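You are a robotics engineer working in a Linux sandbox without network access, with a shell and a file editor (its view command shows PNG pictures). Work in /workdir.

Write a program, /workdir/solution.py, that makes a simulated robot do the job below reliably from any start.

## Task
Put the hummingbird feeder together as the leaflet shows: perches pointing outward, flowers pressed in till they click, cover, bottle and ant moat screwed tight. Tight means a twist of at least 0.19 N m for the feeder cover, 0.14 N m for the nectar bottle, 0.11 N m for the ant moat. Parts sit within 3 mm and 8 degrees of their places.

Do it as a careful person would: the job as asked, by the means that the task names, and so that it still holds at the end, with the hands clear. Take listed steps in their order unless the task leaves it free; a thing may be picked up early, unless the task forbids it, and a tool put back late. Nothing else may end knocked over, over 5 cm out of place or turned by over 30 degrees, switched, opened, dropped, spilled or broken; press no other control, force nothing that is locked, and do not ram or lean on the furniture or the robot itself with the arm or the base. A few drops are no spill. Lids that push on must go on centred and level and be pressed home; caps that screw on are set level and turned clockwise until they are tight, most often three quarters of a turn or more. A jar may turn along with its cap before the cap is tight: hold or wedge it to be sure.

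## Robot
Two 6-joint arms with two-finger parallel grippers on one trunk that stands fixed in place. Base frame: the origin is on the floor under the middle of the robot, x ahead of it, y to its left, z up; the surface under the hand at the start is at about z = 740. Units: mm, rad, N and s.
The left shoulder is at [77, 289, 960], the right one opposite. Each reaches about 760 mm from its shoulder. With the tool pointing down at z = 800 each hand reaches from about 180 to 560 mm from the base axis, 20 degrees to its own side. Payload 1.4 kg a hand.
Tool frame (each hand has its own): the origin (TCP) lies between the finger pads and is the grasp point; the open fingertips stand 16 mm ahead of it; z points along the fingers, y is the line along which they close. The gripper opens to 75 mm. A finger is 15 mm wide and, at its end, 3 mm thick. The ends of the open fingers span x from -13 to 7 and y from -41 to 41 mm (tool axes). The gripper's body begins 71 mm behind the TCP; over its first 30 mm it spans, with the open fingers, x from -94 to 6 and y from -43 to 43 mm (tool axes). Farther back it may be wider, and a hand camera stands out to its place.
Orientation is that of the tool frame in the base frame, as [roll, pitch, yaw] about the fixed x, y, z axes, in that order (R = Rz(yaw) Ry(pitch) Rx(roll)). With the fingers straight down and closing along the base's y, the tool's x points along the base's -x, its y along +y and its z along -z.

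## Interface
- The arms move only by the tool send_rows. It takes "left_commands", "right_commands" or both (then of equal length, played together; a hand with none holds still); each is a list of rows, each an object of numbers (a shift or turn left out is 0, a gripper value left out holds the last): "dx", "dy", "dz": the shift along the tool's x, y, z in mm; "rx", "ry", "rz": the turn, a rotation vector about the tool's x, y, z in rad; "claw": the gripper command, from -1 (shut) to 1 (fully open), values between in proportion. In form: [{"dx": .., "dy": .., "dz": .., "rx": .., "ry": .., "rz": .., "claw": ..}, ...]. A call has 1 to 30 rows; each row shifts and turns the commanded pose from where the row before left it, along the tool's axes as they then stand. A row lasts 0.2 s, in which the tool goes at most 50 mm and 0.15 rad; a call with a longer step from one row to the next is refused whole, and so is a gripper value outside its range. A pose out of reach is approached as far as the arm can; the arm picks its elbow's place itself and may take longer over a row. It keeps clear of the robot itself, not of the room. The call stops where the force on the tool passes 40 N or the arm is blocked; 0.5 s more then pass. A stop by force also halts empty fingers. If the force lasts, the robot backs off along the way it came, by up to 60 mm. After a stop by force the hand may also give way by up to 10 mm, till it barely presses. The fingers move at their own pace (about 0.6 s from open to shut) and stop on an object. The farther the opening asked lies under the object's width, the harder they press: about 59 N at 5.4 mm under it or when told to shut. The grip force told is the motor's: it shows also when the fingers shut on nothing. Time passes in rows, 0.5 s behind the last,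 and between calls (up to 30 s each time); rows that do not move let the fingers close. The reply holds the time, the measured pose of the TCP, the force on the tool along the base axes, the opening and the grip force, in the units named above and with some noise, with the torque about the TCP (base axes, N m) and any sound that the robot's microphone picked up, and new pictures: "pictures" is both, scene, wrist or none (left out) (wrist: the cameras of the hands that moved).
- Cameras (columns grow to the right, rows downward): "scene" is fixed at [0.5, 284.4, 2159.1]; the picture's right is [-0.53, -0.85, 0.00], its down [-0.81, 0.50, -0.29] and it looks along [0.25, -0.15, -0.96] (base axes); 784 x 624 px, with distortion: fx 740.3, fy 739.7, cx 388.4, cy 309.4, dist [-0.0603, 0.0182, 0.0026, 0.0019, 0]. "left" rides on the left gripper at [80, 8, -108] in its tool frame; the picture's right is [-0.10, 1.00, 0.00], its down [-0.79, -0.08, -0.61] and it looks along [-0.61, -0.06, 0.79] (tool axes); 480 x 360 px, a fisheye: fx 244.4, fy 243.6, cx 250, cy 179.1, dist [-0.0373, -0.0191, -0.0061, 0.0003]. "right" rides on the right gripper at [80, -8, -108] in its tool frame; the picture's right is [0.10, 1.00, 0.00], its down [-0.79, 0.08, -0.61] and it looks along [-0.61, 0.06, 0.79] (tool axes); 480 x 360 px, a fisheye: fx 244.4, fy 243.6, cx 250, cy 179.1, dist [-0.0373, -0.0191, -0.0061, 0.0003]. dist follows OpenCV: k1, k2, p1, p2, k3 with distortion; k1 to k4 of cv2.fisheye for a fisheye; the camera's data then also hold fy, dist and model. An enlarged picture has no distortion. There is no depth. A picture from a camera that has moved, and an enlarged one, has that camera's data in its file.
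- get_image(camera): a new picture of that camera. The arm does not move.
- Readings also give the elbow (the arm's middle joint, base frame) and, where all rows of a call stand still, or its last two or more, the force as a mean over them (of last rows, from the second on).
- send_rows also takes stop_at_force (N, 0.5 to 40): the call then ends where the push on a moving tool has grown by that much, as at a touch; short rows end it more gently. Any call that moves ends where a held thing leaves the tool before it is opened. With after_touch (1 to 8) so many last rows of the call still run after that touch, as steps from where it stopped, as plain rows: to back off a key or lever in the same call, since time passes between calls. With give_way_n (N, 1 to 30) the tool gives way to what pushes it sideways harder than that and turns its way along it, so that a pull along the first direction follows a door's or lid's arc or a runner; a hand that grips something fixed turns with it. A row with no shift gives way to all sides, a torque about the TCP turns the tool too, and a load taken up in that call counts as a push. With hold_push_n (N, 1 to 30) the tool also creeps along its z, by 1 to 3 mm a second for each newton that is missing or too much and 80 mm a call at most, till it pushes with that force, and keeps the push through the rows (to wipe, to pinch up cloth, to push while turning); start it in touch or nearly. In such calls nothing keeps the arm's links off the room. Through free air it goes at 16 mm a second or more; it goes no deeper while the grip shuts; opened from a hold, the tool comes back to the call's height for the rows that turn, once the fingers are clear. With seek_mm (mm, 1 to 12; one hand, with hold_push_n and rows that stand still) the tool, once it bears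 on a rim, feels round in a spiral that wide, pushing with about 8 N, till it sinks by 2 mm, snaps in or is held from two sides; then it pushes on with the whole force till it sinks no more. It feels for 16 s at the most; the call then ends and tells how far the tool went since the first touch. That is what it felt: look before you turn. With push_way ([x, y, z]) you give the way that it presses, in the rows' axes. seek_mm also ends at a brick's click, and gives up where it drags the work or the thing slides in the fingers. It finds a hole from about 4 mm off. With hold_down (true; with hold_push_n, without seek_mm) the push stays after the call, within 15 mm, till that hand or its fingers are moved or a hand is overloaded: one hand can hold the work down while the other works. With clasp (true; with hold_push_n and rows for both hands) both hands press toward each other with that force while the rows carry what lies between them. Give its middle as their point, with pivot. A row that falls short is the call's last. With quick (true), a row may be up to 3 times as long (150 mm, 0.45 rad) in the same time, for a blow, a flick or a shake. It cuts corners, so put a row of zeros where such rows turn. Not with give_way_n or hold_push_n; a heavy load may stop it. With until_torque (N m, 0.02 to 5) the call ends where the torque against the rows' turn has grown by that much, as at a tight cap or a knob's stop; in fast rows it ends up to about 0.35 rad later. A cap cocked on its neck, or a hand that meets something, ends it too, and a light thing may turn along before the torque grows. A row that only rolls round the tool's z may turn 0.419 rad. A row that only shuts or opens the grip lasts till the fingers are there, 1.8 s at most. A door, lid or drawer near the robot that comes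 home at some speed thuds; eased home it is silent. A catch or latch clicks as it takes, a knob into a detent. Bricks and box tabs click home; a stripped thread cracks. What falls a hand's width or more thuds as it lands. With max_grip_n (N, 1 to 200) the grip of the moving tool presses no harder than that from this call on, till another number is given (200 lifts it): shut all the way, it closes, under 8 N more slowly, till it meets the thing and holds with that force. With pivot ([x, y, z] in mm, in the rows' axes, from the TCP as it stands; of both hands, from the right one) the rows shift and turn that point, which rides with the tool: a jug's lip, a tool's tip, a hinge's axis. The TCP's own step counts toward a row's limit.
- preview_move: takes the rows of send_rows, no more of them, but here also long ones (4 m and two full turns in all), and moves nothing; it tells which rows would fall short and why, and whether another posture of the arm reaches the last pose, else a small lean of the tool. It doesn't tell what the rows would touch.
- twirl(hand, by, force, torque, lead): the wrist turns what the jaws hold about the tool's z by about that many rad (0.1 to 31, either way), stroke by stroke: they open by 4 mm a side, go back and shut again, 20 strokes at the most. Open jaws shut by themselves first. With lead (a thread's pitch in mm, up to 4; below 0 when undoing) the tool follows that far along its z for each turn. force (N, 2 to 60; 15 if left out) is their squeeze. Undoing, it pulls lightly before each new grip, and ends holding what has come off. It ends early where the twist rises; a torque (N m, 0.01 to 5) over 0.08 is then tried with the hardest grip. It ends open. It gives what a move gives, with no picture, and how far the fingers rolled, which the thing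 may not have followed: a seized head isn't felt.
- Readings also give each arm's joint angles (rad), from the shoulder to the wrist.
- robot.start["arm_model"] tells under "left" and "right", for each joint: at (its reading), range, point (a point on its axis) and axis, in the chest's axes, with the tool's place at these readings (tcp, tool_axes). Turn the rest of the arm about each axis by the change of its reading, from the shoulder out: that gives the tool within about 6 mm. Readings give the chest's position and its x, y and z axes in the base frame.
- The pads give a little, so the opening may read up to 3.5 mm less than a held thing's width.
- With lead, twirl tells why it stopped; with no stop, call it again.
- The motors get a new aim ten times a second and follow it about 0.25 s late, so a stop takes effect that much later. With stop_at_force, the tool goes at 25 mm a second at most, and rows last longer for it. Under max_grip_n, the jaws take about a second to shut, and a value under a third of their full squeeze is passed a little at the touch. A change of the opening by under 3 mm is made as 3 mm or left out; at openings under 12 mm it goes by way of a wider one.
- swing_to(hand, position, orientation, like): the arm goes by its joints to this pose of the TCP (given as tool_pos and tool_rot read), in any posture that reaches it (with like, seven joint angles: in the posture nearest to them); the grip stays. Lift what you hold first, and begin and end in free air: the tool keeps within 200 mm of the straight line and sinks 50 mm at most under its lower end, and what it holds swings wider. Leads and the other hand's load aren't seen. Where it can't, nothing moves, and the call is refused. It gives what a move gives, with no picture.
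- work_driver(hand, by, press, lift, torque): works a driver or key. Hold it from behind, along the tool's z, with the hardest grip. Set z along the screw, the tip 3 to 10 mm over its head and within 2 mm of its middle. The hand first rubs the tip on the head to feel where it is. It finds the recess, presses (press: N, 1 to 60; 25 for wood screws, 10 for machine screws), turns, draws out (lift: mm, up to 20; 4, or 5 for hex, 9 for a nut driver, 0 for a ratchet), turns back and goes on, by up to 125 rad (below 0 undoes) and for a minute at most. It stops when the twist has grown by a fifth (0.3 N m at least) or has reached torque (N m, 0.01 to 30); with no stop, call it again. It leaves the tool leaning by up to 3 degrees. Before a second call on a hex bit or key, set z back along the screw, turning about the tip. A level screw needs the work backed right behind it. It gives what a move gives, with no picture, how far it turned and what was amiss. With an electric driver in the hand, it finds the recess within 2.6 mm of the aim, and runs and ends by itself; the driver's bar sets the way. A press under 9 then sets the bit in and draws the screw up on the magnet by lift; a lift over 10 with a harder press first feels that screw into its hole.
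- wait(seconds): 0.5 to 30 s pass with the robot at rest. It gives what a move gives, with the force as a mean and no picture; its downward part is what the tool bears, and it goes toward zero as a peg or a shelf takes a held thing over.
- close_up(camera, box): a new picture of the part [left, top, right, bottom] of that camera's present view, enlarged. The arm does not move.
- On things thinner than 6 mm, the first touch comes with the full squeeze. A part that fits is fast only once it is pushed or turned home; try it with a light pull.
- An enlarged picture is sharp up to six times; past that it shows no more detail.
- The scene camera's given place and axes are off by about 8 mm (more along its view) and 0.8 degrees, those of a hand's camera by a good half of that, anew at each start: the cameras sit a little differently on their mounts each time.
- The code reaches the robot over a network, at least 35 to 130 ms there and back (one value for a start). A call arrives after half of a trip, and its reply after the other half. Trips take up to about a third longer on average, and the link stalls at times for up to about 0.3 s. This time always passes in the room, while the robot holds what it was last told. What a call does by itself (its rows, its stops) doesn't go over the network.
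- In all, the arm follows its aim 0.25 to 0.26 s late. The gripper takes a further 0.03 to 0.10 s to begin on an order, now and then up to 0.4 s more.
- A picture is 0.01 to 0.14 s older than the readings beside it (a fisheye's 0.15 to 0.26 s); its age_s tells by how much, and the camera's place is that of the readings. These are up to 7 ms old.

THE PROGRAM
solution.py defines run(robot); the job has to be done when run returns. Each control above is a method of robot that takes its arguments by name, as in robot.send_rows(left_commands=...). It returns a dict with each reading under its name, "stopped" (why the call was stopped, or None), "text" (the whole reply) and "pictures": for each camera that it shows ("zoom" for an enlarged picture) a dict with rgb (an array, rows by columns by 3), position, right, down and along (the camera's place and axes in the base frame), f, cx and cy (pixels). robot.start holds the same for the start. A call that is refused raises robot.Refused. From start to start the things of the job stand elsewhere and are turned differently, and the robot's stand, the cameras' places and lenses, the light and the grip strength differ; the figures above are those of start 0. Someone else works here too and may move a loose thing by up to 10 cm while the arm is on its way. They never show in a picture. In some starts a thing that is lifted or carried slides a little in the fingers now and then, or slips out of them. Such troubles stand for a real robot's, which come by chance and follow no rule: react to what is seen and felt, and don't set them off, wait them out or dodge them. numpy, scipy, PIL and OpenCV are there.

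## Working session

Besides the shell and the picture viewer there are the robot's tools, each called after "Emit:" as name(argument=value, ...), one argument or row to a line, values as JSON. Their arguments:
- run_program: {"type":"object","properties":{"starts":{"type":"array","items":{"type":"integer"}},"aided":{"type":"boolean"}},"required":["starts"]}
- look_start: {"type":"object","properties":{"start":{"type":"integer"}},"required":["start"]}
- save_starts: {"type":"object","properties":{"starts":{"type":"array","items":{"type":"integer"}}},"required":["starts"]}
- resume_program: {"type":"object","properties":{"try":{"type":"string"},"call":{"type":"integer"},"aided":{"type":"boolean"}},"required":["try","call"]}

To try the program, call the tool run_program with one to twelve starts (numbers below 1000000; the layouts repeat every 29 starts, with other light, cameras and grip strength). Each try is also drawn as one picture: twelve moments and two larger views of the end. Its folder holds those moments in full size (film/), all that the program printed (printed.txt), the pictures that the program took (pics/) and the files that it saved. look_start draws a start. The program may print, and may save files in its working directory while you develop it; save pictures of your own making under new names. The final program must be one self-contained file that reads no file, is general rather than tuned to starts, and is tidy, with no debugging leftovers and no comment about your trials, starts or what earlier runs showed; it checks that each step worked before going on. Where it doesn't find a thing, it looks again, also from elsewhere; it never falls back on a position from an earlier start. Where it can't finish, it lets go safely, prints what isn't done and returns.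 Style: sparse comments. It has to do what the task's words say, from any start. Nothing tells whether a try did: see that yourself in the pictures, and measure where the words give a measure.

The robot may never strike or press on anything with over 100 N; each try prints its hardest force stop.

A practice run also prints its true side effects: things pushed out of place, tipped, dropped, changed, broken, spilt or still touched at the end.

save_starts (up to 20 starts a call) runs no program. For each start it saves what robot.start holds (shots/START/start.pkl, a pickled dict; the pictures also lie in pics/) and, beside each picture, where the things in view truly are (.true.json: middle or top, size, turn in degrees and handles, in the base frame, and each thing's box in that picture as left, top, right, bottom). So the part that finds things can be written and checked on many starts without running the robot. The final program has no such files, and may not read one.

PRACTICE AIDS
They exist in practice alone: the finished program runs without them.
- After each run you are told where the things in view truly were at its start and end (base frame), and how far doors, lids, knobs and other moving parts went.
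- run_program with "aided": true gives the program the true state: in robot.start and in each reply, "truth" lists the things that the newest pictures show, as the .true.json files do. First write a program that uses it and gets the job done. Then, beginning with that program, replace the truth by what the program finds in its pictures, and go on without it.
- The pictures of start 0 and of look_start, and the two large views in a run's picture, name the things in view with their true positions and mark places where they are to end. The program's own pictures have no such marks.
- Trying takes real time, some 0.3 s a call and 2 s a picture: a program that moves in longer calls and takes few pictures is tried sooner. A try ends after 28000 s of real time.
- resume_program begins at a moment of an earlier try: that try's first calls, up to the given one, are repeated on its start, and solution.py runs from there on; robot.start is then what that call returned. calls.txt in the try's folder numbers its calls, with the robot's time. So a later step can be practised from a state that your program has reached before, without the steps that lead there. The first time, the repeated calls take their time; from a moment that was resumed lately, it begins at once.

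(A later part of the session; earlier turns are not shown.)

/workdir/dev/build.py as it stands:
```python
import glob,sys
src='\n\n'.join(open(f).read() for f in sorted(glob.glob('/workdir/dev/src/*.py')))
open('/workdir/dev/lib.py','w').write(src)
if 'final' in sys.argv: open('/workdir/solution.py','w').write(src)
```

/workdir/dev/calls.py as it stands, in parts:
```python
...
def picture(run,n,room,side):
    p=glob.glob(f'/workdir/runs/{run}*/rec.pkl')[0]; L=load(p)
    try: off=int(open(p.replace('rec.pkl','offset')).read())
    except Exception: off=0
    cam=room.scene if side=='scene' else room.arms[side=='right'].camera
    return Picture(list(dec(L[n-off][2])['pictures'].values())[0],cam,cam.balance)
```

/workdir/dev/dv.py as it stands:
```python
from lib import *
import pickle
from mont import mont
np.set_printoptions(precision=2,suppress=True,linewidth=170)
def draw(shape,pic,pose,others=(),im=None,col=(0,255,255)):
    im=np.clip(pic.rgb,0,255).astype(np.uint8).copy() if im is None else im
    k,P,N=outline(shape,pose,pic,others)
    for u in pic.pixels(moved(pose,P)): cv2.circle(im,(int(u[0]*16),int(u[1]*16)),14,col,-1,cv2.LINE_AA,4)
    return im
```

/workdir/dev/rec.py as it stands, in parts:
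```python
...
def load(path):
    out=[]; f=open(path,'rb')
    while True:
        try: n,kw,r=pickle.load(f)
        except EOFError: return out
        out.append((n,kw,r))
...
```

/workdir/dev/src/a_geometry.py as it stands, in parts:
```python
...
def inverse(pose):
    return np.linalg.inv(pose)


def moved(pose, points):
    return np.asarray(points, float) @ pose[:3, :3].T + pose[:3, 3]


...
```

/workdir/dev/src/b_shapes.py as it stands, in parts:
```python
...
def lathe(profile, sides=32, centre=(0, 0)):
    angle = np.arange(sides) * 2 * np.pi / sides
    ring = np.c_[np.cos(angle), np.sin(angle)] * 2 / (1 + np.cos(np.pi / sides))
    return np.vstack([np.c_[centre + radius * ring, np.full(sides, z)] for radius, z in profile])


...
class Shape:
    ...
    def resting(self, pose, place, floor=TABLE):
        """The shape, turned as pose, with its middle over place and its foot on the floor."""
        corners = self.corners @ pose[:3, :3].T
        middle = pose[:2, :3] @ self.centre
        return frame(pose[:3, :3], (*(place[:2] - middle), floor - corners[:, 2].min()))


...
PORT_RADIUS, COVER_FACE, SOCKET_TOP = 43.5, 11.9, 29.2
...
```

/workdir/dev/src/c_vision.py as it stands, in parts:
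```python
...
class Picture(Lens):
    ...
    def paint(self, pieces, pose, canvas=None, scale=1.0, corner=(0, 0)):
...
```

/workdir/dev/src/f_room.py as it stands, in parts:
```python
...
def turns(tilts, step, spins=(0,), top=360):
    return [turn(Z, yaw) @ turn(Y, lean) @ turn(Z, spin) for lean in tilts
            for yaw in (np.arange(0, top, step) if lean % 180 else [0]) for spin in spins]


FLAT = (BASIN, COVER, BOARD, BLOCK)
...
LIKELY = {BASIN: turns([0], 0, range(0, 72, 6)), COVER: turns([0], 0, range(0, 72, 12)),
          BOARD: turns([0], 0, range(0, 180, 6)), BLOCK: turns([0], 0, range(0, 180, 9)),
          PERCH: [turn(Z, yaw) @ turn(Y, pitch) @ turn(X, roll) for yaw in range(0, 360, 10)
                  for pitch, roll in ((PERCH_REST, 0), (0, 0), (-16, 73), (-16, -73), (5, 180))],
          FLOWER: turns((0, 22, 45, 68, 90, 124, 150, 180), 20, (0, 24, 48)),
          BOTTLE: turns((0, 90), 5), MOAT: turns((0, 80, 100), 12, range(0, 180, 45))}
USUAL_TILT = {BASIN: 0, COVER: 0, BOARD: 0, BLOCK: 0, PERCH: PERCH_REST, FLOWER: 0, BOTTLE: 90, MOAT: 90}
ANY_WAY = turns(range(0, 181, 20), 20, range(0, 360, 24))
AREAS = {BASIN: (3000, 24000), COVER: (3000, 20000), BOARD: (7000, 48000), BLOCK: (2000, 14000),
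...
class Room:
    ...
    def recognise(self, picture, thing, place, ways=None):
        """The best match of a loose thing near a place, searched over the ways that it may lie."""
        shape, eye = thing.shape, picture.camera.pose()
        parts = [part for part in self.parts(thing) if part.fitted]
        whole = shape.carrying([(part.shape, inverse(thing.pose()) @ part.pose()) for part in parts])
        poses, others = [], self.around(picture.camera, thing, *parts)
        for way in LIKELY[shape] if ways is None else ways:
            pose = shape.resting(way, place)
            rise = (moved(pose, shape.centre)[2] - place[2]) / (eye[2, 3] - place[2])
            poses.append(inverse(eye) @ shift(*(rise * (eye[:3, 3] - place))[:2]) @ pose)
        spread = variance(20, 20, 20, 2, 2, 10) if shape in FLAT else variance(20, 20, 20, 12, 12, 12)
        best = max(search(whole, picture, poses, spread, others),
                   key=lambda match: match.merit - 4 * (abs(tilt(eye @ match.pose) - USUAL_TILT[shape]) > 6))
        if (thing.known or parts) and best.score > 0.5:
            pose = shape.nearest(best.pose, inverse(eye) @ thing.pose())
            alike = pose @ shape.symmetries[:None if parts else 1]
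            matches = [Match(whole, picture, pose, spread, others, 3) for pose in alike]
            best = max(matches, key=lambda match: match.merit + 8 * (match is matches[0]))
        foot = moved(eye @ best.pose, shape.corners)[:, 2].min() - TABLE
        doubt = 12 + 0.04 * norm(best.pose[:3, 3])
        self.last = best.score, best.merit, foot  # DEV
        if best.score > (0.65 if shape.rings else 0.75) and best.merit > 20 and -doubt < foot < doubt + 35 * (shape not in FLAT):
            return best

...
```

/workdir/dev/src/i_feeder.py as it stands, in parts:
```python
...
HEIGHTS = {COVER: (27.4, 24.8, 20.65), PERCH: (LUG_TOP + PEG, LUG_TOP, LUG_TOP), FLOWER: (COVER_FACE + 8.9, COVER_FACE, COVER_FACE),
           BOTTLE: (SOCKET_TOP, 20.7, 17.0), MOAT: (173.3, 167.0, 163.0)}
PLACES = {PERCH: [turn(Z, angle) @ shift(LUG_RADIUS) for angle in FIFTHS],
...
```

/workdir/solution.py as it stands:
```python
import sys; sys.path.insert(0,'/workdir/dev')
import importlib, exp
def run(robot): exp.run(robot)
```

```bash
cd /workdir/dev; cat src/c_vision.py src/d_estimate.py; ./lg | tail -20; ls ../runs/034_start0
```

```text
# ------------------------------------------------------------------ vision

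def white_balance(rgb):
    pixels = rgb.reshape(-1, 3)[::7].astype(np.float32)
    top = pixels.max(1)
    grey = pixels[(top > 60) & (top < 250) & (pixels.min(1) > 0.72 * top)]
    return 1 / np.median(grey / grey.mean(1, keepdims=True), 0) if len(grey) > 200 else np.ones(3, np.float32)


def given_pose(data):
    return frame(np.array([data['right'], data['down'], data['along']]).T, data['position'])


class Lens:
    def __init__(self, data):
        self.focal = np.array([data['f'], data.get('fy', data['f'])], float)
        self.middle = np.array([data['cx'], data['cy']], float)
        self.size = np.array(data['rgb'].shape[1::-1])
        self.bend, self.fisheye = data.get('dist'), data.get('model') == 'fisheye'

    def pixels(self, points):
        flat = points[..., :2] / np.maximum(points[..., 2:], 1e-3)
        if self.fisheye:
            angle = np.arctan(norm(flat))[..., None]
            flat = unit(flat) * angle * np.polyval([*self.bend[::-1], 1], angle ** 2)
        elif self.bend is not None:
            square = (flat ** 2).sum(-1, keepdims=True)
            flat = flat * (1 + self.bend[0] * square + self.bend[1] * square ** 2)
        return flat * self.focal + self.middle

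    def ray(self, pixel):
        flat = wanted = (np.asarray(pixel) - self.middle) / self.focal
        for _ in range(30):
            seen = (self.pixels(np.r_[flat, 1]) - self.middle) / self.focal
            flat = flat + (wanted - seen) * (1 + self.fisheye * min(flat @ flat, 1.5))
        return unit(np.r_[flat, 1])

    def shows(self, pixels, border=3):
        return ((pixels >= border) & (pixels < self.size - border)).all(-1)


class Picture(Lens):
    def __init__(self, data, camera, balance):
        super().__init__(data)
        self.camera, self.maps = camera, {}
        self.rgb = cv2.GaussianBlur(data['rgb'].astype(np.float32) * balance, (0, 0), 0.8)

    def colour(self, name):
        """How strong a colour is in each pixel, and which pixels have it (0.5: maybe)."""
        if name not in self.maps:
            r, g, b = cv2.split(self.rgb)
            value = np.maximum(np.maximum(r, g), b) + 12
            if name == 'red':
                strength = r - np.maximum(g, b)
                has = (strength > 0.2 * value) & (g - b < 0.3 * strength)
            elif name == 'green':
                strength = np.maximum(g - np.maximum(r, b), np.minimum(g - 2 * b, 4 * g - 3 * r) * (value < 70))
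                has = strength > 0.13 * value
            elif name == 'yellow':
                strength = np.maximum(g - b - 0.2 * value, 0)
                has = np.searchsorted((0.06, 0.18), strength / value) / 2 * (r > 0.9 * g) * (g > 0.52 * r)
            elif name == 'wood':
                strength = r - b
                has = (strength > 0.16 * value) & (g > 0.7 * r) & (g < 0.99 * r) & (value > 70)
                has &= self.colour('yellow')[1] == 0
            elif name == 'ring':
                patch = np.ones((9, 9), np.uint8)
                ground = cv2.morphologyEx(self.rgb, cv2.MORPH_CLOSE, patch)
                pale = (ground.min(2) > 70) & (ground[..., 0] < 1.14 * ground[..., 1:].min(2))
                strength = cv2.morphologyEx((r - g) / value, cv2.MORPH_TOPHAT, patch)
                strength *= cv2.erode(pale.astype(np.uint8), patch[2:, 2:])
                has = strength > 0.05
            elif name == 'black':
                strength = -self.rgb.mean(2)
                has = (value < 95) & (value - 12 - self.rgb.min(2) < 25)
            else:
                strength, has = value, value > 80
            self.maps[name] = strength, has.astype(np.float32)
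        return self.maps[name]

    def paint(self, pieces, pose, canvas=None, scale=1.0, corner=(0, 0)):
        canvas = np.zeros(self.size[::-1], np.uint8) if canvas is None else canvas
        for piece in pieces:
            points = moved(pose, piece.corners)
            if points[:, 2].min() > 5:
                pixels = (self.pixels(points) * scale - corner) * 8
                cv2.fillConvexPoly(canvas, cv2.convexHull(pixels.astype(np.int32)), 1, shift=3)
        return canvas

    def edges(self, kind, pixels, normals, reach):
        """Offsets along the normals to the nearest edges of a kind, and which were found."""
        step = max(0.5, reach / 20)
        count, pad = int(reach / step) + 1, int(round(max(2.5, 2 * step) / step))
        offsets = np.arange(-count - pad, count + pad + 1) * step
        lines = (pixels[:, None] + offsets[:, None] * normals[:, None]).astype(np.float32)
        strength, has = (cv2.remap(image, lines, None, cv2.INTER_LINEAR, borderMode=cv2.BORDER_REPLICATE)
                         for image in self.colour(kind))
        near = max(1, int(1 / step))

        def at(values, offset):
            return values[:, pad + offset:pad + offset + 2 * count + 1]

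        inner, outer = at(strength, -pad), at(strength, pad)
        fall = at(strength, -near) - at(strength, near)
        if kind == 'ring':
            response = at(strength, 0) / 0.1 * at(has, 0)
        elif kind == 'hole':
            response = -fall / (0.25 * outer) * (inner < 0.82 * outer)
        elif kind == 'pale':
            response = abs(fall) / 12
        elif kind == 'black':
            response = fall / 25 * (outer < 1.35 * inner) * at(has, -pad)
        else:
            response = fall / (0.2 * abs(inner) + 4) * (outer < 0.55 * inner) * (at(has, -pad) > 0.4)
        offsets = offsets[pad:-pad]
        peak = np.clip((response * np.exp(-(offsets / reach) ** 2)).argmax(1), 1, 2 * count - 1)
        rows = np.arange(len(peak))
        before, top, after = ((response if kind in ('ring', 'pale') else abs(fall))[rows, peak + i] for i in (-1, 0, 1))
        between = np.clip((before - after) / np.minimum(2 * (before - 2 * top + after), -1e-6), -1, 1)
        return offsets[peak] + between * step, response[rows, peak] > 0.45


def rim(corners, pose, picture, spacing):
    """Points along the outline of a convex body, and its outward normals in the picture."""
    pixels = picture.pixels(moved(pose, corners))
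    first = cv2.convexHull(pixels.astype(np.float32), returnPoints=False)[:, 0]
    last = np.roll(first, -1)
    sides = pixels[last] - pixels[first]
    ends = np.cumsum(norm(sides))
    count = int(np.clip(ends[-1] / spacing, 10, 400))
    along = (np.arange(count) + 0.5) * ends[-1] / count
    side = np.minimum(np.searchsorted(ends, along), len(ends) - 1)
    short = ((ends[side] - along) / (norm(sides)[side] + 1e-9))[:, None]
    return corners[first[side]] * short + corners[last[side]] * (1 - short), unit(sides[side, ::-1] * (1, -1))


def outline(shape, pose, picture, others):
    """The shape's visible edges, by kind, as points on it and normals in the picture."""
    eye = inverse(pose)[:3, 3]
    spacing = max(3.0, shape.radius * picture.focal[0] / pose[2, 3] / 28)
    found = [(piece.colour, piece, *rim(piece.corners, pose, picture, spacing)) for piece in shape.pieces]
    found += [('hole', None, *rim(hole, pose, picture, spacing * 0.6)) for hole in shape.holes if eye[2] > hole[0, 2]]
    for radius, height in shape.rings:
        circle = lathe([(radius + 0.3, height)], 90)
        along = np.diff(picture.pixels(moved(pose, np.vstack([circle, circle[:1]]))), axis=0)
        facing = (unit(circle[:, :2]) * unit(eye - circle)[:, :2]).sum(1) > 0.15
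        found.append(('ring', None, circle[facing], unit(along[facing, ::-1] * (1, -1))))
    kinds = np.concatenate([[kind] * len(points) for kind, _, points, _ in found])
    owners = np.concatenate([[id(piece)] * len(points) for _, piece, points, _ in found])
    points, normals = (np.vstack([row[i] for row in found]) for i in (2, 3))
    seen, border = moved(pose, points), owners != id(None)
    beside = np.c_[normals * seen[:, 2:] / picture.focal[0], np.zeros(len(seen))]
    keep = picture.shows(picture.pixels(seen), 4) & (seen[:, 2] > 20)
    for piece in shape.pieces:
        rows = np.flatnonzero(keep & (owners != id(piece)))
        for offset in (1, 4):
            run = piece.entry(eye, (seen[rows] + offset * border[rows, None] * beside[rows]) @ pose[:3, :3])
            same = border[rows] & (kinds[rows] == piece.colour)
            keep[rows[run < np.where(same, np.inf, 0.97)]] = False
    for other, place in others:
        for piece in other.pieces:
            centre = moved(place, piece.centre)
            rows = np.flatnonzero(keep & (norm(np.cross(unit(seen), centre)) < piece.radius + 5))
            for offset in (-4, 4) if len(rows) else ():
                run = piece.entry(inverse(place)[:3, 3], (seen[rows] + offset * beside[rows]) @ place[:3, :3])
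                keep[rows[run < np.where(kinds[rows] == piece.colour, np.inf, 0.98)]] = False
    return kinds[keep], points[keep], normals[keep]


class Match:
    """A shape's pose in a camera's frame, drawn on to the edges of a picture."""

    def __init__(self, shape, picture, pose, spread, others=(), reach=20.0):
        self.pose, self.score, self.hits, self.merit = pose, 0.0, 0.0, -np.inf
        start, prior = pose, np.zeros((7, 7))
        prior[:6, :6], prior[6, 6] = np.linalg.inv(spread), 6.0
        swell = 0.0
        for reach in [*(reach * 0.65 ** np.arange(int(np.log(max(reach / 3, 1)) / 0.43) + 1)), 3.0, 3.0]:
            if moved(self.pose, shape.centre)[2] < 30:
                return
            kinds, points, normals = outline(shape, self.pose, picture, others)
            if len(points) < 12:
                return
            goals = picture.pixels(moved(self.pose, points))
            found = np.zeros(len(points), bool)
            for kind in set(kinds):
                rows = kinds == kind
                offsets, found[rows] = picture.edges(kind, goals[rows], normals[rows], reach)
                goals[rows] += offsets[:, None] * normals[rows]
            trust = found * np.where(kinds == 'pale', 0.3, 1.0) / (reach / 3) ** 2
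            swells = np.select([kinds == 'hole', kinds == 'ring'], [-1.0, 0.0], 1.0)
            for _ in range(3):
                seen = moved(self.pose, points)
                misses = ((picture.pixels(seen) - goals) * normals).sum(1) + swell * swells
                slope = np.c_[normals, -(normals * seen[:, :2]).sum(1) / seen[:, 2]] * picture.focal[0] / seen[:, 2:]
                slope = slope @ self.pose[:3, :3]
                slope = np.c_[slope, np.radians(np.cross(points, slope)), swells]
                weights = trust / (1 + (misses / (reach / 4)) ** 2)
                info, pull = slope.T @ (slope * weights[:, None]), slope.T @ (weights * misses)
                step = -np.linalg.solve(info + prior, pull + prior @ np.r_[untwist(inverse(start) @ self.pose), swell])
                self.pose, swell = self.pose @ twist(step[:6]), swell + step[6]
        # The quadratic cost that the picture alone sets about the pose, with the swell taken out.
        pull = pull + info @ step + prior[6] * swell
        link = info[:6, 6] / (info[6, 6] + prior[6, 6])
        self.info, self.pull = info[:6, :6] - np.outer(link, info[6, :6]), pull[:6] - link * pull[6]
        hits = found * np.clip(1.6 - abs(misses) / 1.3, 0, 1)
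        weights = np.where(kinds == 'pale', 0.4, 1.0)
        self.score, self.hits, self.merit = np.average(hits, weights=weights), hits @ weights, (hits - 0.55) @ weights


def search(shape, picture, poses, spread, others, tries=8):
    """Matches for the poses whose silhouettes, shifted freely, cover the picture best."""
    middle = moved(poses[0], shape.centre)
    size = shape.radius * picture.focal[0] / middle[2]
    scale = min(1.0, (60 if shape.rings else 26) / size)
    hidden = np.zeros(picture.size[::-1], np.uint8)
    for other, place in others:
        if other.colour in (shape.colour, 'black'):
            picture.paint(other.pieces, place, hidden)
    worth = 2 * picture.colour(shape.colour)[1] - 1
    if shape.rings:
        worth = cv2.GaussianBlur(np.minimum(picture.colour('ring')[0], 0.2) - 0.01, (0, 0), 1 / scale)
    worth = cv2.resize(worth * (1 - hidden), None, fx=scale, fy=scale, interpolation=cv2.INTER_AREA)
    half = int(size * scale * 1.35) + 2
    worth, ranked = np.pad(worth.astype(np.float32), half), []
    for pose in poses:
        centre = moved(pose, shape.centre)
        corner = picture.pixels(centre) * scale - half
        stamp = np.zeros((2 * half + 1,) * 2, np.float32)
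        picture.paint([p for p in shape.pieces if p.colour == shape.colour], pose, stamp, scale, corner)
        for radius, height in shape.rings:
            circle = lathe([(radius, height)], 120)
            circle = circle[(circle[:, :2] * (inverse(pose)[:3, 3] - circle)[:, :2]).sum(1) > 0]
            pixels = np.clip(picture.pixels(moved(pose, circle)) * scale - corner, 0, 2 * half).round().astype(int)
            stamp[pixels[:, 1], pixels[:, 0]] = 1
        _, cover, _, where = cv2.minMaxLoc(cv2.matchTemplate(worth, stamp, cv2.TM_CCORR))
        ray = np.r_[((np.array(where) + 0.5) / scale - 0.5 - picture.middle) / picture.focal, 1]
        ranked.append((-cover, len(ranked), shift(*(unit(ray) * norm(centre) - centre)) @ pose))
    chosen = []
    for _, _, pose in sorted(ranked):
        if len(chosen) < tries and all(gap(pose, other)[1] > 11 for other in chosen):
            chosen.append(pose)
    return [Match(shape, picture, pose, spread, others, max(8.0, size / 7)) for pose in chosen]
# -------------------------------------------------------------- estimation

def variance(*spreads):
    return np.diag(np.square(spreads, dtype=float))


class Estimate:
    """One Kalman filter over the errors of both arms and the poses of all things."""

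    def __init__(self):
        self.nodes, self.cov = [], np.zeros((0, 0))

    def enrol(self, node, spread):
        self.nodes.append(node)
        self.cov = np.pad(self.cov, (0, len(spread)))
        node.slot = slice(len(self.cov) - len(spread), len(self.cov))
        self.loosen(node, spread)

    def loosen(self, node, spread, keep=1.0):
        self.cov[node.slot] *= keep
        self.cov[:, node.slot] *= keep
        self.cov[node.slot, node.slot] += spread

    def expect(self, base, node):
        """Pose of a node in a base's frame, how it depends on the state, and its covariance."""
        pose = node.pose()
        slope = adjoint(inverse(pose)) @ (node.slope() - base.slope())
        return inverse(base.pose()) @ pose, slope, slope @ self.cov @ slope.T

    def update(self, slope, info, evidence):
        reach = self.cov @ slope.T
        gain = reach @ np.linalg.inv(np.eye(6) + info @ slope @ reach)
        self.cov -= gain @ info @ reach.T
        self.cov = (self.cov + self.cov.T) / 2
        step = gain @ evidence
        for node in self.nodes:
            node.correct(step[node.slot])

    def ground(self, thing, height, spread):
        """Tells that a thing's lowest point lies at about this height."""
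        foot = thing.corners()[thing.corners()[:, 2].argmin()]
        info = np.diag([0, 0, spread ** -2, 0, 0, 0])
        self.update(adjoint(shift(*-foot)) @ thing.slope(), info, info[2] * (height - foot[2]))

    def weigh(self, camera, thing, match):
        """What a match says beyond the expected pose, and how surprising that is."""
        expected, slope, spread = self.expect(camera, thing)
        sight = (0.003 if thing.shape.radius > 50 else 0.01) * (1 if camera.arm else 4) * inverse(match.pose)[:3, 3]
        floor = variance(0.1, 0.1, 0.1, 0.15, 0.15, 0.15)
        floor[:3, :3] += np.outer(sight, sight)
        soften = np.linalg.inv(np.eye(6) + match.info @ floor)
        info = soften @ match.info
        evidence = soften @ (match.info @ untwist(inverse(expected) @ match.pose) - match.pull)
        surprise = evidence @ np.linalg.solve(info + info @ spread @ info + 1e-4 * np.eye(6), evidence)
        return (slope, info, evidence), surprise


class Node:
    """A frame that hangs on a parent, or on the room."""

    def __init__(self, estimate, parent, local, spread):
        self.estimate, self.parent, self.local = estimate, parent, local
        estimate.enrol(self, spread)

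    def pose(self):
        return self.parent.pose() @ self.local if self.parent else self.local

    def slope(self):
        slope = self.parent.slope() if self.parent else np.zeros((6, len(self.estimate.cov)))
        slope[:, self.slot] += adjoint(self.pose()) @ self.freedom()
        return slope

    def freedom(self):
        return np.eye(6)

    def correct(self, step):
        self.local = self.local @ twist(step)

    def hang(self, parent, pose, spread):
        self.parent, self.local = parent, inverse(parent.pose()) @ pose if parent else pose
        self.estimate.loosen(self, spread, keep=0.0)


class Joints(Node):
    """The arm's chain: each joint has an offset and sags under gravity, but the first trails by its play instead."""

    def __init__(self, estimate, parent):
        super().__init__(estimate, parent, np.eye(4), variance(1, 1, 1, 2.5, 2.5, 2.5, 0.05, 0.03, 0.15, 0.2, 0.25, 0.1))
        self.errors = np.array([0, 0, 0, 0, 0, 0, 0.15, 0.04, 0.08, 0.45, 0.14, 0.0])
        self.read, self.trail = np.zeros(6), 0.0

    def loads(self, read):
        return np.r_[self.trail, weight_torques(read)[1:]]

    def error(self, read):
        return self.errors[:6] + self.errors[6:] * self.loads(read)

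    def swing(self, angles):
        for step in np.diff(angles):
            self.trail = np.clip(self.trail - step / 0.35, -1, 1)

    def note(self, read):
        self.read, self.torques = read, self.loads(read)
        self.correct(0)

    def correct(self, step):
        self.errors += step
        self.frames = links(self.read + self.errors[:6] + self.errors[6:] * self.torques)
        self.local = self.frames[-1]

    def freedom(self):
        back = inverse(self.local)
        axes = np.array([adjoint(back @ link)[:, 3 + axis] for link, (axis, _) in zip(self.frames, JOINTS)]).T
        return np.c_[axes, axes * self.torques]


class Camera(Node):
    def __init__(self, estimate, name, data, parent, local, spread):
        super().__init__(estimate, parent, local, spread)
        self.name, self.lens, self.balance, self.arm = name, Lens(data), white_balance(data['rgb']), None


class Thing(Node):
    def __init__(self, estimate, shape):
        super().__init__(estimate, None, np.eye(4), np.eye(6))
        self.shape, self.known, self.fitted, self.failures = shape, False, False, 0

    def middle(self):
        return moved(self.pose(), self.shape.centre)

    def corners(self):
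        return moved(self.pose(), self.shape.corners)
 look 465 right basin True [ 9.39 0. 0.98 53.28] [ 306.3 -164.7 753.5] 0.0
 look 466 right bottle True [ 0.65 0. 0.7 26.24] [ 303.6 -160. 867.6] 0.3
 gripped 469 bottle 54.2 55.4 [-4.0, -1.4, -0.8]
 refind 474 [ 0.73 79.95 -0.06]
Traceback (most recent call last):
 File "/workdir/dev/exp.py", line 11, in run
 try: msg=cur.main(robot)
 ~~~~~~~~^^^^^^^
 File "/workdir/dev/cur.py", line 6, in main
 job.screw(room.bottle); ck.save(job,'bottle')
 ~~~~~~~~~^^^^^^^^^^^^^
 File "/workdir/dev/lib.py", line 1757, in screw
 self.refind(arm)
 ~~~~~~~~~~~^^^^^
 File "/workdir/dev/lib.py", line 1623, in refind
 raise Setback('the feeder is not where it was')
lib.Setback: the feeder is not where it was

calls.txt
film
film.png
log.txt
offset
ov_465.jpg
ov_466.jpg
pics
printed.txt
rec.pkl
solution.py
```

```bash
cd /workdir/dev; python - <<'E'
p='src/f_room.py'; s=open(p).read()
s=s.replace("if best.score > (0.65 if shape.rings else 0.75) and best.merit > 20 and -doubt < foot < doubt + 35 * (shape not in FLAT):\n            return best",
"needed = 0.6 if parts else 0.65 if shape.rings else 0.75\n        if best.score > needed and best.merit > 20 and -doubt < foot < doubt + 35 * (shape not in FLAT):\n            return best")
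open(p,'w').write(s)
E
python build.py; python calls.py 034 p 480 465 466 474
```

```text
(no output)
```

Emit:
resume_program(
  try="033_start0",
  call=460,
)

```text
start 0: the program ran to its end; ended at 878 s after 62 calls; force stops 0; side effects: none; picture: runs/035_start0/film.png
truly, at the start (base frame, mm): feeder basin middle [478.0, -58.0, 754.0], turned 28.0 degrees; perch middle [257.0, 315.0, 746.0], turned 84.0 degrees; perch middle [253.0, 96.0, 746.0], turned -163.0 degrees; perch middle [328.0, 168.0, 754.0], turned -70.0 degrees; perch middle [314.0, -17.0, 746.0], turned 77.0 degrees; perch middle [562.0, 385.0, 746.0], turned 41.0 degrees; feeder cover middle [332.0, -322.0, 756.0], turned 85.0 degrees; feeding flower middle [482.0, 348.0, 750.0], turned -105.0 degrees; feeding flower middle [545.0, 152.0, 750.0], turned 124.0 degrees; feeding flower middle [277.0, 367.0, 750.0], turned 63.0 degrees; feeding flower middle [244.0, -76.0, 750.0], turned 86.0 degrees; feeding flower middle [531.0, 212.0, 750.0], turned 172.0 degrees; nectar bottle middle [539.0, -229.0, 827.0], turned -28.0 degrees; ant moat middle [548.0, -431.0, 762.0], turned -108.0 degrees; drying board middle [400.0, 240.0, 750.0], turned -90.0 degrees; bottle block middle [563.0, -311.0, 755.0], turned -98.0 degrees
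truly, at the end (base frame, mm): feeder basin middle [297.0, -173.0, 754.0], turned -93.0 degrees; perch middle [257.0, 315.0, 746.0], turned 84.0 degrees; perch middle [379.0, -124.0, 757.0], turned 34.0 degrees; perch middle [328.0, 168.0, 754.0], turned -70.0 degrees; perch middle [373.0, -231.0, 757.0], turned -38.0 degrees; perch middle [270.0, -258.0, 757.0], turned -110.0 degrees; feeder cover middle [303.0, -173.0, 776.0], turned -14.0 degrees; feeding flower middle [340.0, -196.0, 776.0], turned 148.0 degrees; feeding flower middle [545.0, 152.0, 750.0], turned 124.0 degrees; feeding flower middle [336.0, -145.0, 776.0], turned 165.0 degrees; feeding flower middle [286.0, -133.0, 776.0], turned -12.0 degrees; feeding flower middle [259.0, -177.0, 776.0], turned 49.0 degrees; nectar bottle middle [303.0, -173.0, 860.0], turned 107.0 degrees; ant moat middle [548.0, -431.0, 762.0], turned -108.0 degrees; bottle block middle [563.0, -311.0, 755.0], turned -98.0 degrees; drying board middle [400.0, 240.0, 750.0], turned -90.0 degrees
cpu 13 calls 522 Traceback (most recent call last):
  File "/workdir/dev/exp.py", line 11, in run
    try: msg=cur.main(robot)
             ~~~~~~~~^^^^^^^
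  File "/workdir/dev/cur.py", line 6, in main
    job.screw(room.bottle); ck.save(job,'bottle')
    ~~~~~~~~~^^^^^^^^^^^^^
  File "/workdir/dev/lib.py", line 1758, in screw
    self.refind(arm)
    ~~~~~~~~~~~^^^^^
  File "/workdir/dev/lib.py", line 1624, in refind
    raise Setback('the feeder is not where it was')
lib.Setback: the feeder is not where it was
```

```bash
cd /workdir/dev; ./lg | cut -c1-150; tail -30 ../runs/035_start0/calls.txt | cut -c1-140
```

```text
 look 465 right basin True [ 8.65 0. 0.98 52.99] [ 306.3 -164.7 753.5] 0.0
 look 466 right bottle True [ 0.55 0. 0.71 27.71] [ 303.6 -160.1 867.6] 0.3
 gripped 469 bottle 54.2 55.4 [-3.4, -2.4, 0.1]
 refind 474 [ 0.73 78.99 0.21]
 stroke 474 217.5 False Mz 0.08 slip -0.0 height 17.4 [ 303.82 -160.04] 
 look 477 right basin True [ 3.67 0. 0.98 52.66] [ 306.6 -164.7 753.5] 0.1
 look 478 right bottle True [ 1.24 0. 0.7 22.72] [ 304. -160.1 865.2] 0.3
 gripped 481 bottle 54.7 55.4 [1.5, 0.6, 1.8]
 refind 486 [ 0.73 80.18 -0.24]
 stroke 486 217.5 False Mz 0.06 slip 0.0 height 14.8 [ 304.09 -160.14] 
 look 489 right basin True [15.99 0. 0.97 52.17] [ 308.1 -165.1 753.5] 0.1
 look 490 right bottle True [ 2.3 0. 0.68 20. ] [ 305.7 -160.2 862.8] 0.3
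 gripped 493 bottle 55.0 55.4 [-4.4, -2.8, 0.7]
 refind 498 [ 0.71 73.49 0.06]
 stroke 498 217.5 False Mz 0.08 slip -0.1 height 13.3 [ 306.04 -160.65] 
 look 501 right basin True [ 4.3 0. 0.98 52.54] [ 308.9 -165.6 753.5] 0.1
 look 502 right bottle True [ 0.82 0. 0.66 16.48] [ 306.5 -160.8 860.6] 0.3
 gripped 505 bottle 54.5 55.4 [1.4, 0.7, 2.0]
 refind 510 [ 0.7 69.52 -0.04]
 stroke 510 217.5 False Mz 0.07 slip 0.2 height 10.6 [ 306.73 -161.42] 
 look 513 right basin True [16.58 0. 0.91 47.66] [ 309.7 -166.5 753.5] 0.1
 look 514 right bottle True [ 0.97 0. 0.66 18.1 ] [ 307.5 -161.8 858. ] 0.4
 gripped 517 bottle 54.7 55.4 [-3.2, -3.1, 0.8]
 refind 522 [ 0.39 -75.13 -1.07]
Traceback (most recent call last):
 File "/workdir/dev/exp.py", line 11, in run
 try: msg=cur.main(robot)
 ~~~~~~~~^^^^^^^
 File "/workdir/dev/cur.py", line 6, in main
 job.screw(room.bottle); ck.save(job,'bottle')
 ~~~~~~~~~^^^^^^^^^^^^^
 File "/workdir/dev/lib.py", line 1758, in screw
 self.refind(arm)
 ~~~~~~~~~~~^^^^^
 File "/workdir/dev/lib.py", line 1624, in refind
 raise Setback('the feeder is not where it was')
lib.Setback: the feeder is not where it was

493 815.9 s send_rows
494 817.3 s send_rows
495 823.6 s send_rows
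496 825.0 s send_rows
497 826.0 s send_rows
498 826.1 s close_up
499 834.8 s send_rows
500 836.1 s send_rows
501 836.1 s close_up
502 836.4 s close_up
503 838.6 s send_rows
504 840.8 s send_rows
505 842.4 s send_rows
506 843.8 s send_rows
507 850.1 s send_rows
508 851.5 s send_rows
509 852.5 s send_rows
510 852.5 s close_up
511 861.3 s send_rows
512 862.5 s send_rows
513 862.6 s close_up
514 862.8 s close_up
515 865.1 s send_rows
516 867.2 s send_rows
517 868.8 s send_rows
518 870.2 s send_rows
519 875.0 s send_rows
520 876.4 s send_rows
521 877.4 s send_rows
522 877.5 s close_up
```

```bash
cd /workdir/dev; python calls.py 035 517 521 | cut -c1-260; python calls.py 035 p 480 510 514 522
```

```text
517 send_ r 1 [0. 0. 0. 0. 0. 0.] {'max_grip_n': 30} > [ 308.1 -172.1  891.3] F [-3.2 -3.1  0.8] M [0.12 0.08 0.05] w 54.7 28.6  
518 send_ r 4 [0. 0. 0. 0. 0. 0.] {'hold_push_n': 15, 'push_way': [0.06121605288427783, -0.026620229761365924, 0.997769491534353]} > [ 308.3 -173.6  889.7] F [-3.7  0.8 19. ] M [ 0.13 -0.07  0.1 ] w 54.7 28.2  
519 send_ r 29 [-13.9  14.7  -4.6  -1.1  -0.8 217.6] {'hold_push_n': 15, 'push_way': [0.04718568417663721, -0.029443029765011442, 0.9984521116243078], 'until_torque': 0.3} > [ 298.1 -179.7  894.4] F [2.6 1.9 4.9] M [ 0.09 -0.15 -0.23] w 54.7 28.5 stopped in ro
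520 send_ r 4 [0. 0. 0. 0. 0. 0.] {'hold_push_n': 1, 'push_way': [-0.06783761028503547, -0.06235107303378644, 0.9957461535563926]} > [ 298.4 -180.3  894.7] F [0.3 1.1 1.9] M [ 0.07 -0.15 -0.15] w 54.7 28.1  
521 send_ r 1 [0. 0. 0. 0. 0. 0.] {'max_grip_n': 200} > [ 298.5 -180.6  893.7] F [4.1 3.1 0.9] M [-0.03  0.05 -0.04] w 74.6 0.0  
```

View /workdir/pics/m.png

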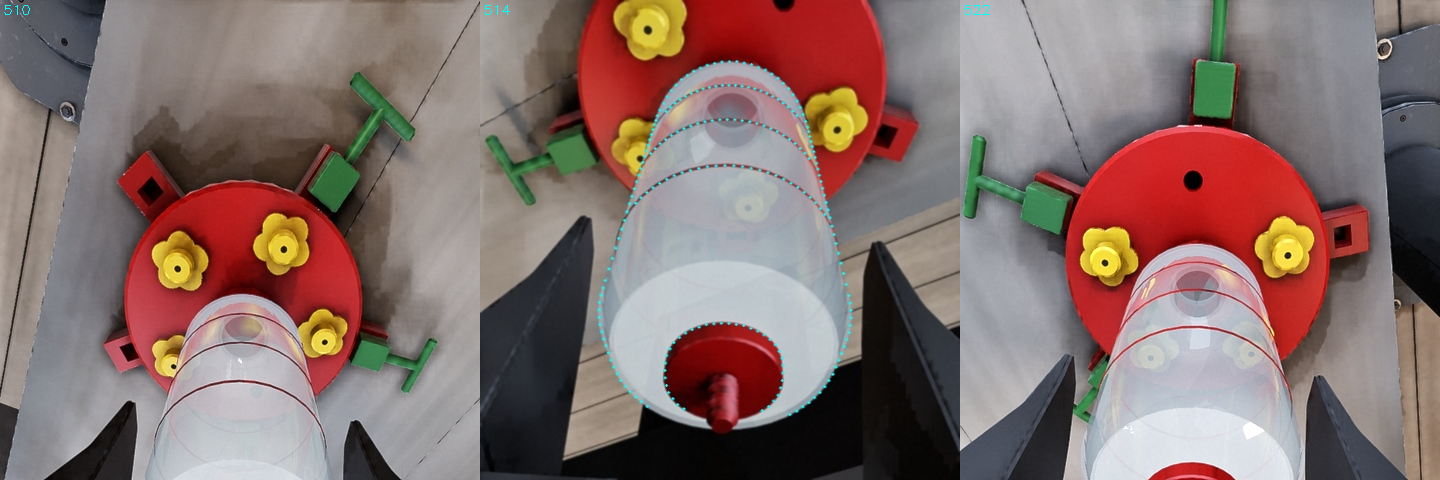

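```bash
cd /workdir/dev; cat calls.py | head -40; python - <<'E'
import pickle
r=pickle.load(open('/workdir/runs/035_start0/rec.pkl','rb')) if False else None
E
python calls.py 035 519 519 | cut -c230-700; python calls.py 035 506 508 | cut -c1-12,150-400; cat rec.py
```

```text
import sys,glob
from dv import *
from rec import *
def brief(path,a,b,text=False):
    L=load(path); off=0
    try: off=int(open(path.replace('rec.pkl','offset')).read())
    except Exception: pass
    for i,(n,kw,r) in enumerate(L):
        if not a<=i+off<=b or n=='start': continue
        if n in('close_up','get_image'): print(i+off,n,kw.get('camera')); continue
        side=kw.get('hand') or ('left' if 'left_commands' in kw else 'right'); rows=kw.get(side+'_commands',[])
        s=np.array([[q.get(k,0) for k in ROW_KEYS] for q in rows]).reshape(-1,6).sum(0); s[3:]=np.degrees(s[3:])
        o={k:v for k,v in kw.items() if 'commands' not in k and k!='hand'}
        print(i+off,n[:5],side[0],len(rows),s.round(1),o or '','>',np.array(r[side+'_tool_pos']),'F',np.array(r[side+'_wrist_force']),'M',np.array(r[side+'_moment']),'w',r[side+'_gripper_width'],r[side+'_finger_force'],r['stopped'] or '',extra(r))
def extra(r):
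    return ' | '.join(l for l in r['text'].split('\n') if not l.startswith(('time_s','left_','right_','chest','left joints','right joints')))
def pics(path,ns,cols=4,size=300):
    L=load(path); off=0
    try: off=int(open(path.replace('rec.pkl','offset')).read())
    except Exception: pass
    has=[i+off for i,(n,k,r) in enumerate(L) if n in('close_up','get_image')]; ns=[min(has,key=lambda h:abs(h-n)) for n in ns]
    import os; ov=lambda n:path.replace('rec.pkl',f'ov_{n}.jpg')
    ims=[cv2.imread(ov(n))[...,::-1] if os.path.exists(ov(n)) else list(dec(L[n-off][2])['pictures'].values())[0]['rgb'] for n in ns]; mont(ims,min(cols,len(ims)),size,labels=ns)
if __name__=='__main__':
    p=glob.glob(f'/workdir/runs/{sys.argv[1]}*/rec.pkl')[0]
    if sys.argv[2]=='p': pics(p,[int(a) for a in sys.argv[4:]],4,int(sys.argv[3]))
    else: brief(p,int(sys.argv[2]),int(sys.argv[3]))
def picture(run,n,room,side):
    p=glob.glob(f'/workdir/runs/{run}*/rec.pkl')[0]; L=load(p)
    try: off=int(open(p.replace('rec.pkl','offset')).read())
    except Exception: off=0
    cam=room.scene if side=='scene' else room.arms[side=='right'].camera
    return Picture(list(dec(L[n-off][2])['pictures'].values())[0],cam,cam.balance)
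0.23] w 54.7 28.5 stopped in row 12 (right hand): the torque grew by the amount asked; the commanded pose is now the measured one stopped in row 12 (right hand): the torque grew by the amount asked; the commanded pose is now the measured one
506 send_ r 893.4] F [-3.   0.  18.2] M [0.21 0.   0.05] w 54.5 28.5  
507 send_ r , 'until_torque': 0.3} > [ 310.2 -161.8  895.1] F [ 3.   0.2 16.2] M [-0.56  0.34  0.07] w 54.5 28.7  
508 send_ r 96.4] F [-2.6 -2.1 -5. ] M [0.07 0.07 0.05] w 54.5 29.2  
import pickle, time, numpy as np, cv2
class Rec:
    def __init__(s,robot): s.robot=robot; s.start=robot.start; s.Refused=robot.Refused; s.n=0; s.f=open('rec.pkl','wb'); s.put('start',{},robot.start); s.truth=None
    def put(s,name,kw,r):
        r=dict(r)
        if 'pictures' in r and r['pictures']: r['pictures']={k:{**v,'rgb':cv2.imencode('.png',v['rgb'])[1]} for k,v in r['pictures'].items()}
        pickle.dump((name,kw,r),s.f); s.f.flush()
    def __getattr__(s,name):
        f=getattr(s.robot,name)
        def call(**kw):
            r=f(**kw); s.n+=1; s.put(name,kw,r)
            if r.get('truth'): s.truth=r['truth']
            return r
        return call
def load(path):
    out=[]; f=open(path,'rb')
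    while True:
        try: n,kw,r=pickle.load(f)
        except EOFError: return out
        out.append((n,kw,r))
def dec(r):
    r=dict(r)
    if r.get('pictures'): r['pictures']={k:{**v,'rgb':cv2.imdecode(v['rgb'],-1)} for k,v in r['pictures'].items()}
    return r
class Replay:
    class Refused(Exception): pass
    def __init__(s,path): s.log=load(path); s.start=dec(s.log[0][2]); s.n=0; s.truth=None
    def __getattr__(s,name):
        def call(**kw):
            s.n+=1
            if s.n>=len(s.log) or s.log[s.n][0]!=name: raise EOFError(f'diverged at {s.n}: {name}')
            return dec(s.log[s.n][2])
        return call
```

```bash
cd /workdir/dev; python - <<'E'
p='src/c_vision.py'; s=open(p).read()
a=s.index("    hidden = np.zeros(picture.size[::-1], np.uint8)\n    for other, place in others:\n        if other.colour in (shape.colour, 'black')")
b=s.index("        ray = np.r_[((np.array(where)")
s=s[:a]+'''    half = int(size * scale * 1.35) + 2
    worths, ranked = {}, []
    for colour in {piece.colour for piece in shape.pieces} - {'pale'}:
        hidden = np.zeros(picture.size[::-1], np.uint8)
        for other, place in others:
            if other.colour in (colour, 'black'):
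                picture.paint(other.pieces, place, hidden)
        worth = 2 * picture.colour(colour)[1] - 1
        if shape.rings:
            worth = cv2.GaussianBlur(np.minimum(picture.colour('ring')[0], 0.2) - 0.01, (0, 0), 1 / scale)
        worth = cv2.resize(worth * (1 - hidden), None, fx=scale, fy=scale, interpolation=cv2.INTER_AREA)
        worths[colour] = np.pad(worth.astype(np.float32), half)
    for pose in poses:
        centre, covers = moved(pose, shape.centre), 0
        corner = picture.pixels(centre) * scale - half
        for colour, worth in worths.items():
            stamp = np.zeros((2 * half + 1,) * 2, np.float32)
            picture.paint([piece for piece in shape.pieces if piece.colour == colour], pose, stamp, scale, corner)
            for radius, height in shape.rings:
                circle = lathe([(radius, height)], 120)
                circle = circle[(circle[:, :2] * (inverse(pose)[:3, 3] - circle)[:, :2]).sum(1) > 0]
                pixels = np.clip(picture.pixels(moved(pose, circle)) * scale - corner, 0, 2 * half).round().astype(int)
                stamp[pixels[:, 1], pixels[:, 0]] = 1
            covers = covers + cv2.matchTemplate(worth, stamp, cv2.TM_CCORR)
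        _, cover, _, where = cv2.minMaxLoc(covers)
'''+s[b:]
open(p,'w').write(s)
p='src/f_room.py'; s=open(p).read()
s=s.replace("""        for way in LIKELY[shape] if ways is None else ways:
            pose = shape.resting(way, place)
""","""        for way in ways or (ALL_ROUND if parts else LIKELY[shape]):
            pose = shape.resting(way, place)
""")
s=s.replace("ANY_WAY = turns(range(0, 181, 20), 20, range(0, 360, 24))","ANY_WAY, ALL_ROUND = turns(range(0, 181, 20), 20, range(0, 360, 24)), turns([0], 0, range(0, 360, 6))")
open(p,'w').write(s)
p='src/i_feeder.py'; s=open(p).read()
s=s.replace("BOTTLE: (SOCKET_TOP, 20.7, 17.0)","BOTTLE: (SOCKET_TOP, 20.7, 12.3)")
open(p,'w').write(s)
E
python build.py; grep -n "radius" src/b_shapes.py | head -5
```

```text
6:    return np.vstack([np.c_[centre + radius * ring, np.full(sides, z)] for radius, z in profile])
13:def rod(start, end, radius, sides=12):
17:    return moved(frame(axes, start), lathe([(radius, 0), (radius, norm(along))], sides))
28:        self.centre, self.radius = (self.low + self.high) / 2, norm(self.high - self.low) / 2
62:        self.radius = norm(self.corners - self.centre).max()
```

Emit:
resume_program(
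  try="033_start0",
  call=460,
)

```text
start 0: the program ran to its end; ended at 953 s after 100 calls; force stops 0; side effects: feeder moat is still touched; picture: runs/036_start0/film.png
truly, at the start (base frame, mm): feeder basin middle [478.0, -58.0, 754.0], turned 28.0 degrees; perch middle [257.0, 315.0, 746.0], turned 84.0 degrees; perch middle [253.0, 96.0, 746.0], turned -163.0 degrees; perch middle [328.0, 168.0, 754.0], turned -70.0 degrees; perch middle [314.0, -17.0, 746.0], turned 77.0 degrees; perch middle [562.0, 385.0, 746.0], turned 41.0 degrees; feeder cover middle [332.0, -322.0, 756.0], turned 85.0 degrees; feeding flower middle [482.0, 348.0, 750.0], turned -105.0 degrees; feeding flower middle [545.0, 152.0, 750.0], turned 124.0 degrees; feeding flower middle [277.0, 367.0, 750.0], turned 63.0 degrees; feeding flower middle [244.0, -76.0, 750.0], turned 86.0 degrees; feeding flower middle [531.0, 212.0, 750.0], turned 172.0 degrees; nectar bottle middle [539.0, -229.0, 827.0], turned -28.0 degrees; ant moat middle [548.0, -431.0, 762.0], turned -108.0 degrees; drying board middle [400.0, 240.0, 750.0], turned -90.0 degrees; bottle block middle [563.0, -311.0, 755.0], turned -98.0 degrees
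truly, at the end (base frame, mm): feeder basin middle [307.0, -176.0, 754.0], turned -142.0 degrees; perch middle [257.0, 315.0, 746.0], turned 84.0 degrees; perch middle [398.0, -205.0, 757.0], turned -15.0 degrees; perch middle [328.0, 168.0, 754.0], turned -70.0 degrees; perch middle [314.0, -272.0, 757.0], turned -88.0 degrees; feeder cover middle [311.0, -181.0, 776.0], turned -62.0 degrees; feeding flower middle [318.0, -224.0, 776.0], turned 100.0 degrees; feeding flower middle [545.0, 152.0, 750.0], turned 124.0 degrees; feeding flower middle [354.0, -187.0, 776.0], turned 116.0 degrees; feeding flower middle [330.0, -141.0, 776.0], turned -60.0 degrees; nectar bottle middle [311.0, -181.0, 860.0], turned 58.0 degrees; ant moat middle [311.0, -181.0, 974.0], turned 174.0 degrees; drying board middle [400.0, 240.0, 750.0], turned -90.0 degrees; bottle block middle [563.0, -311.0, 755.0], turned -98.0 degrees
cpu 25 calls 560 None
```

```bash
cd /workdir/dev; ./lg | grep -v "^ look.*True" | cut -c1-200
```

```text
 gripped 469 bottle 54.2 55.4 [-1.2, -1.1, -0.9]
 refind 474 [ 0.73 83.02 0.04]
 stroke 474 217.5 False Mz 0.08 slip -0.1 height 17.2 [ 303.96 -160.11] 
 gripped 480 bottle 54.7 55.4 [-0.2, -3.0, 0.4]
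 refind 485 [ 0.72 76.04 -0.32]
 stroke 485 217.5 False Mz 0.06 slip -1.1 height 15.0 [ 305.53 -159.77] 
 gripped 492 bottle 55.0 55.4 [-0.7, -0.7, -0.1]
 refind 497 [ 0.72 76.42 -0.2 ]
 stroke 497 217.5 False Mz 0.03 slip 0.4 height 12.4 [ 305.62 -159.79] 
 gripped 503 bottle 54.7 55.4 [-0.6, -3.0, 0.3]
 refind 508 [ 0.71 70.97 -0.32]
 stroke 508 217.5 False Mz 0.1 slip 2.0 height 9.9 [ 307.98 -162.14] 
 gripped 516 bottle 54.7 55.4 [1.2, 1.1, 1.9]
 refind 521 [ 0.7 67.08 -0.24]
 stroke 521 105.0 True Mz -0.14 slip -1.5 height 10.4 [ 296.18 -175.98] 
 gripped 527 bottle 54.7 55.4 [-1.0, -0.8, 1.8]
 refind 532 [ 0.72 85.37 -2.2 ]
 stroke 532 30.0 False Mz 0.4 slip 28.7 height 10.1 [ 300.74 -184.14] 
 tight 533 [ -0.32 -0.11 10.26 0.35 1.12 155.29]
CHECKPOINT 533 bottle
 plan 533 moat [('right', 'main', 26, 69, ([ 294., -180., 965.]))]
 gripped 542 moat 43.9 44.2 [-1.7, -0.6, 2.1]
 plan 544 moat [('right', 'main', 28, 70, ([ 295., -181., 965.]))]
 look 547 right moat False [ 0.29 -37.92] [ 303.8 -183. 993.6] 1.8
 over 548 [-2.32 -0.84 13.46 -0.13 1.29 1.44]
 over 550 [-0.91 -1.32 0.36 0.45 0.03 -0.5 ]
 over 552 [ 0.09 -0.6 1.25 0.28 0.11 -0.14]
 over 554 [ 0.19 -0.23 0.23 0.1 0.24 -0.25]
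CHECKPOINT 554 over
down 171.25465000024974 roll 73 Mz 0.00 F [-0.9, 0.5, 1.4] z 969.0 
down 169.4211839552479 roll 73 Mz 0.03 F [-0.1, 0.2, 1.5] z 967.2 
down 166.91441227420177 roll 73 Mz 0.02 F [-0.2, -0.1, 2.7] z 964.6 
down 166.74469026168177 roll 73 Mz 0.07 F [-2.0, -1.2, 3.6] z 964.3 
down 166.68993700157785 roll 73 Mz -0.02 F [-1.8, 1.2, 5.8] z 963.8 
down 166.36290152866178 roll 72 Mz -0.01 F [-2.5, 1.8, 7.7] z 963.0 
CHECKPOINT 560 seated
```

```bash
cd /workdir/dev; ./lg | grep "look 5[345]" | cut -c1-200; python calls.py 036 p 400 544 547 548 554
```

```text
 look 533 right bottle True [ 4.99 0. 0.62 10.34] [ 301.7 -184. 857.6] 0.7
 look 536 right moat True [ 0.88 2. 0.83 47.47] [ 551.4 -429.2 760.9] 91.0
 look 538 right moat True [ 3.88 0. 0.83 45.2 ] [ 551.7 -429.4 760.9] 90.8
 look 544 right moat True [ 0.26 0. 0.78 36.69] [ 553.1 -430.2 780.2] 91.2
 look 547 right moat False [ 0.29 -37.92] [ 303.8 -183. 993.6] 1.8
 look 548 right bottle True [15.93 0. 0.6 3.33] [ 302.7 -182.9 857.5] 0.6
 look 550 right bottle True [8.44 0. 0.66 7.63] [ 303. -182.7 857.2] 0.5
 look 552 right bottle True [3.33 0. 0.64 5.83] [ 303. -182.6 857.1] 0.5
 look 554 right bottle True [5.53 0. 0.66 7.74] [ 303.1 -182.5 857.1] 0.4
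```

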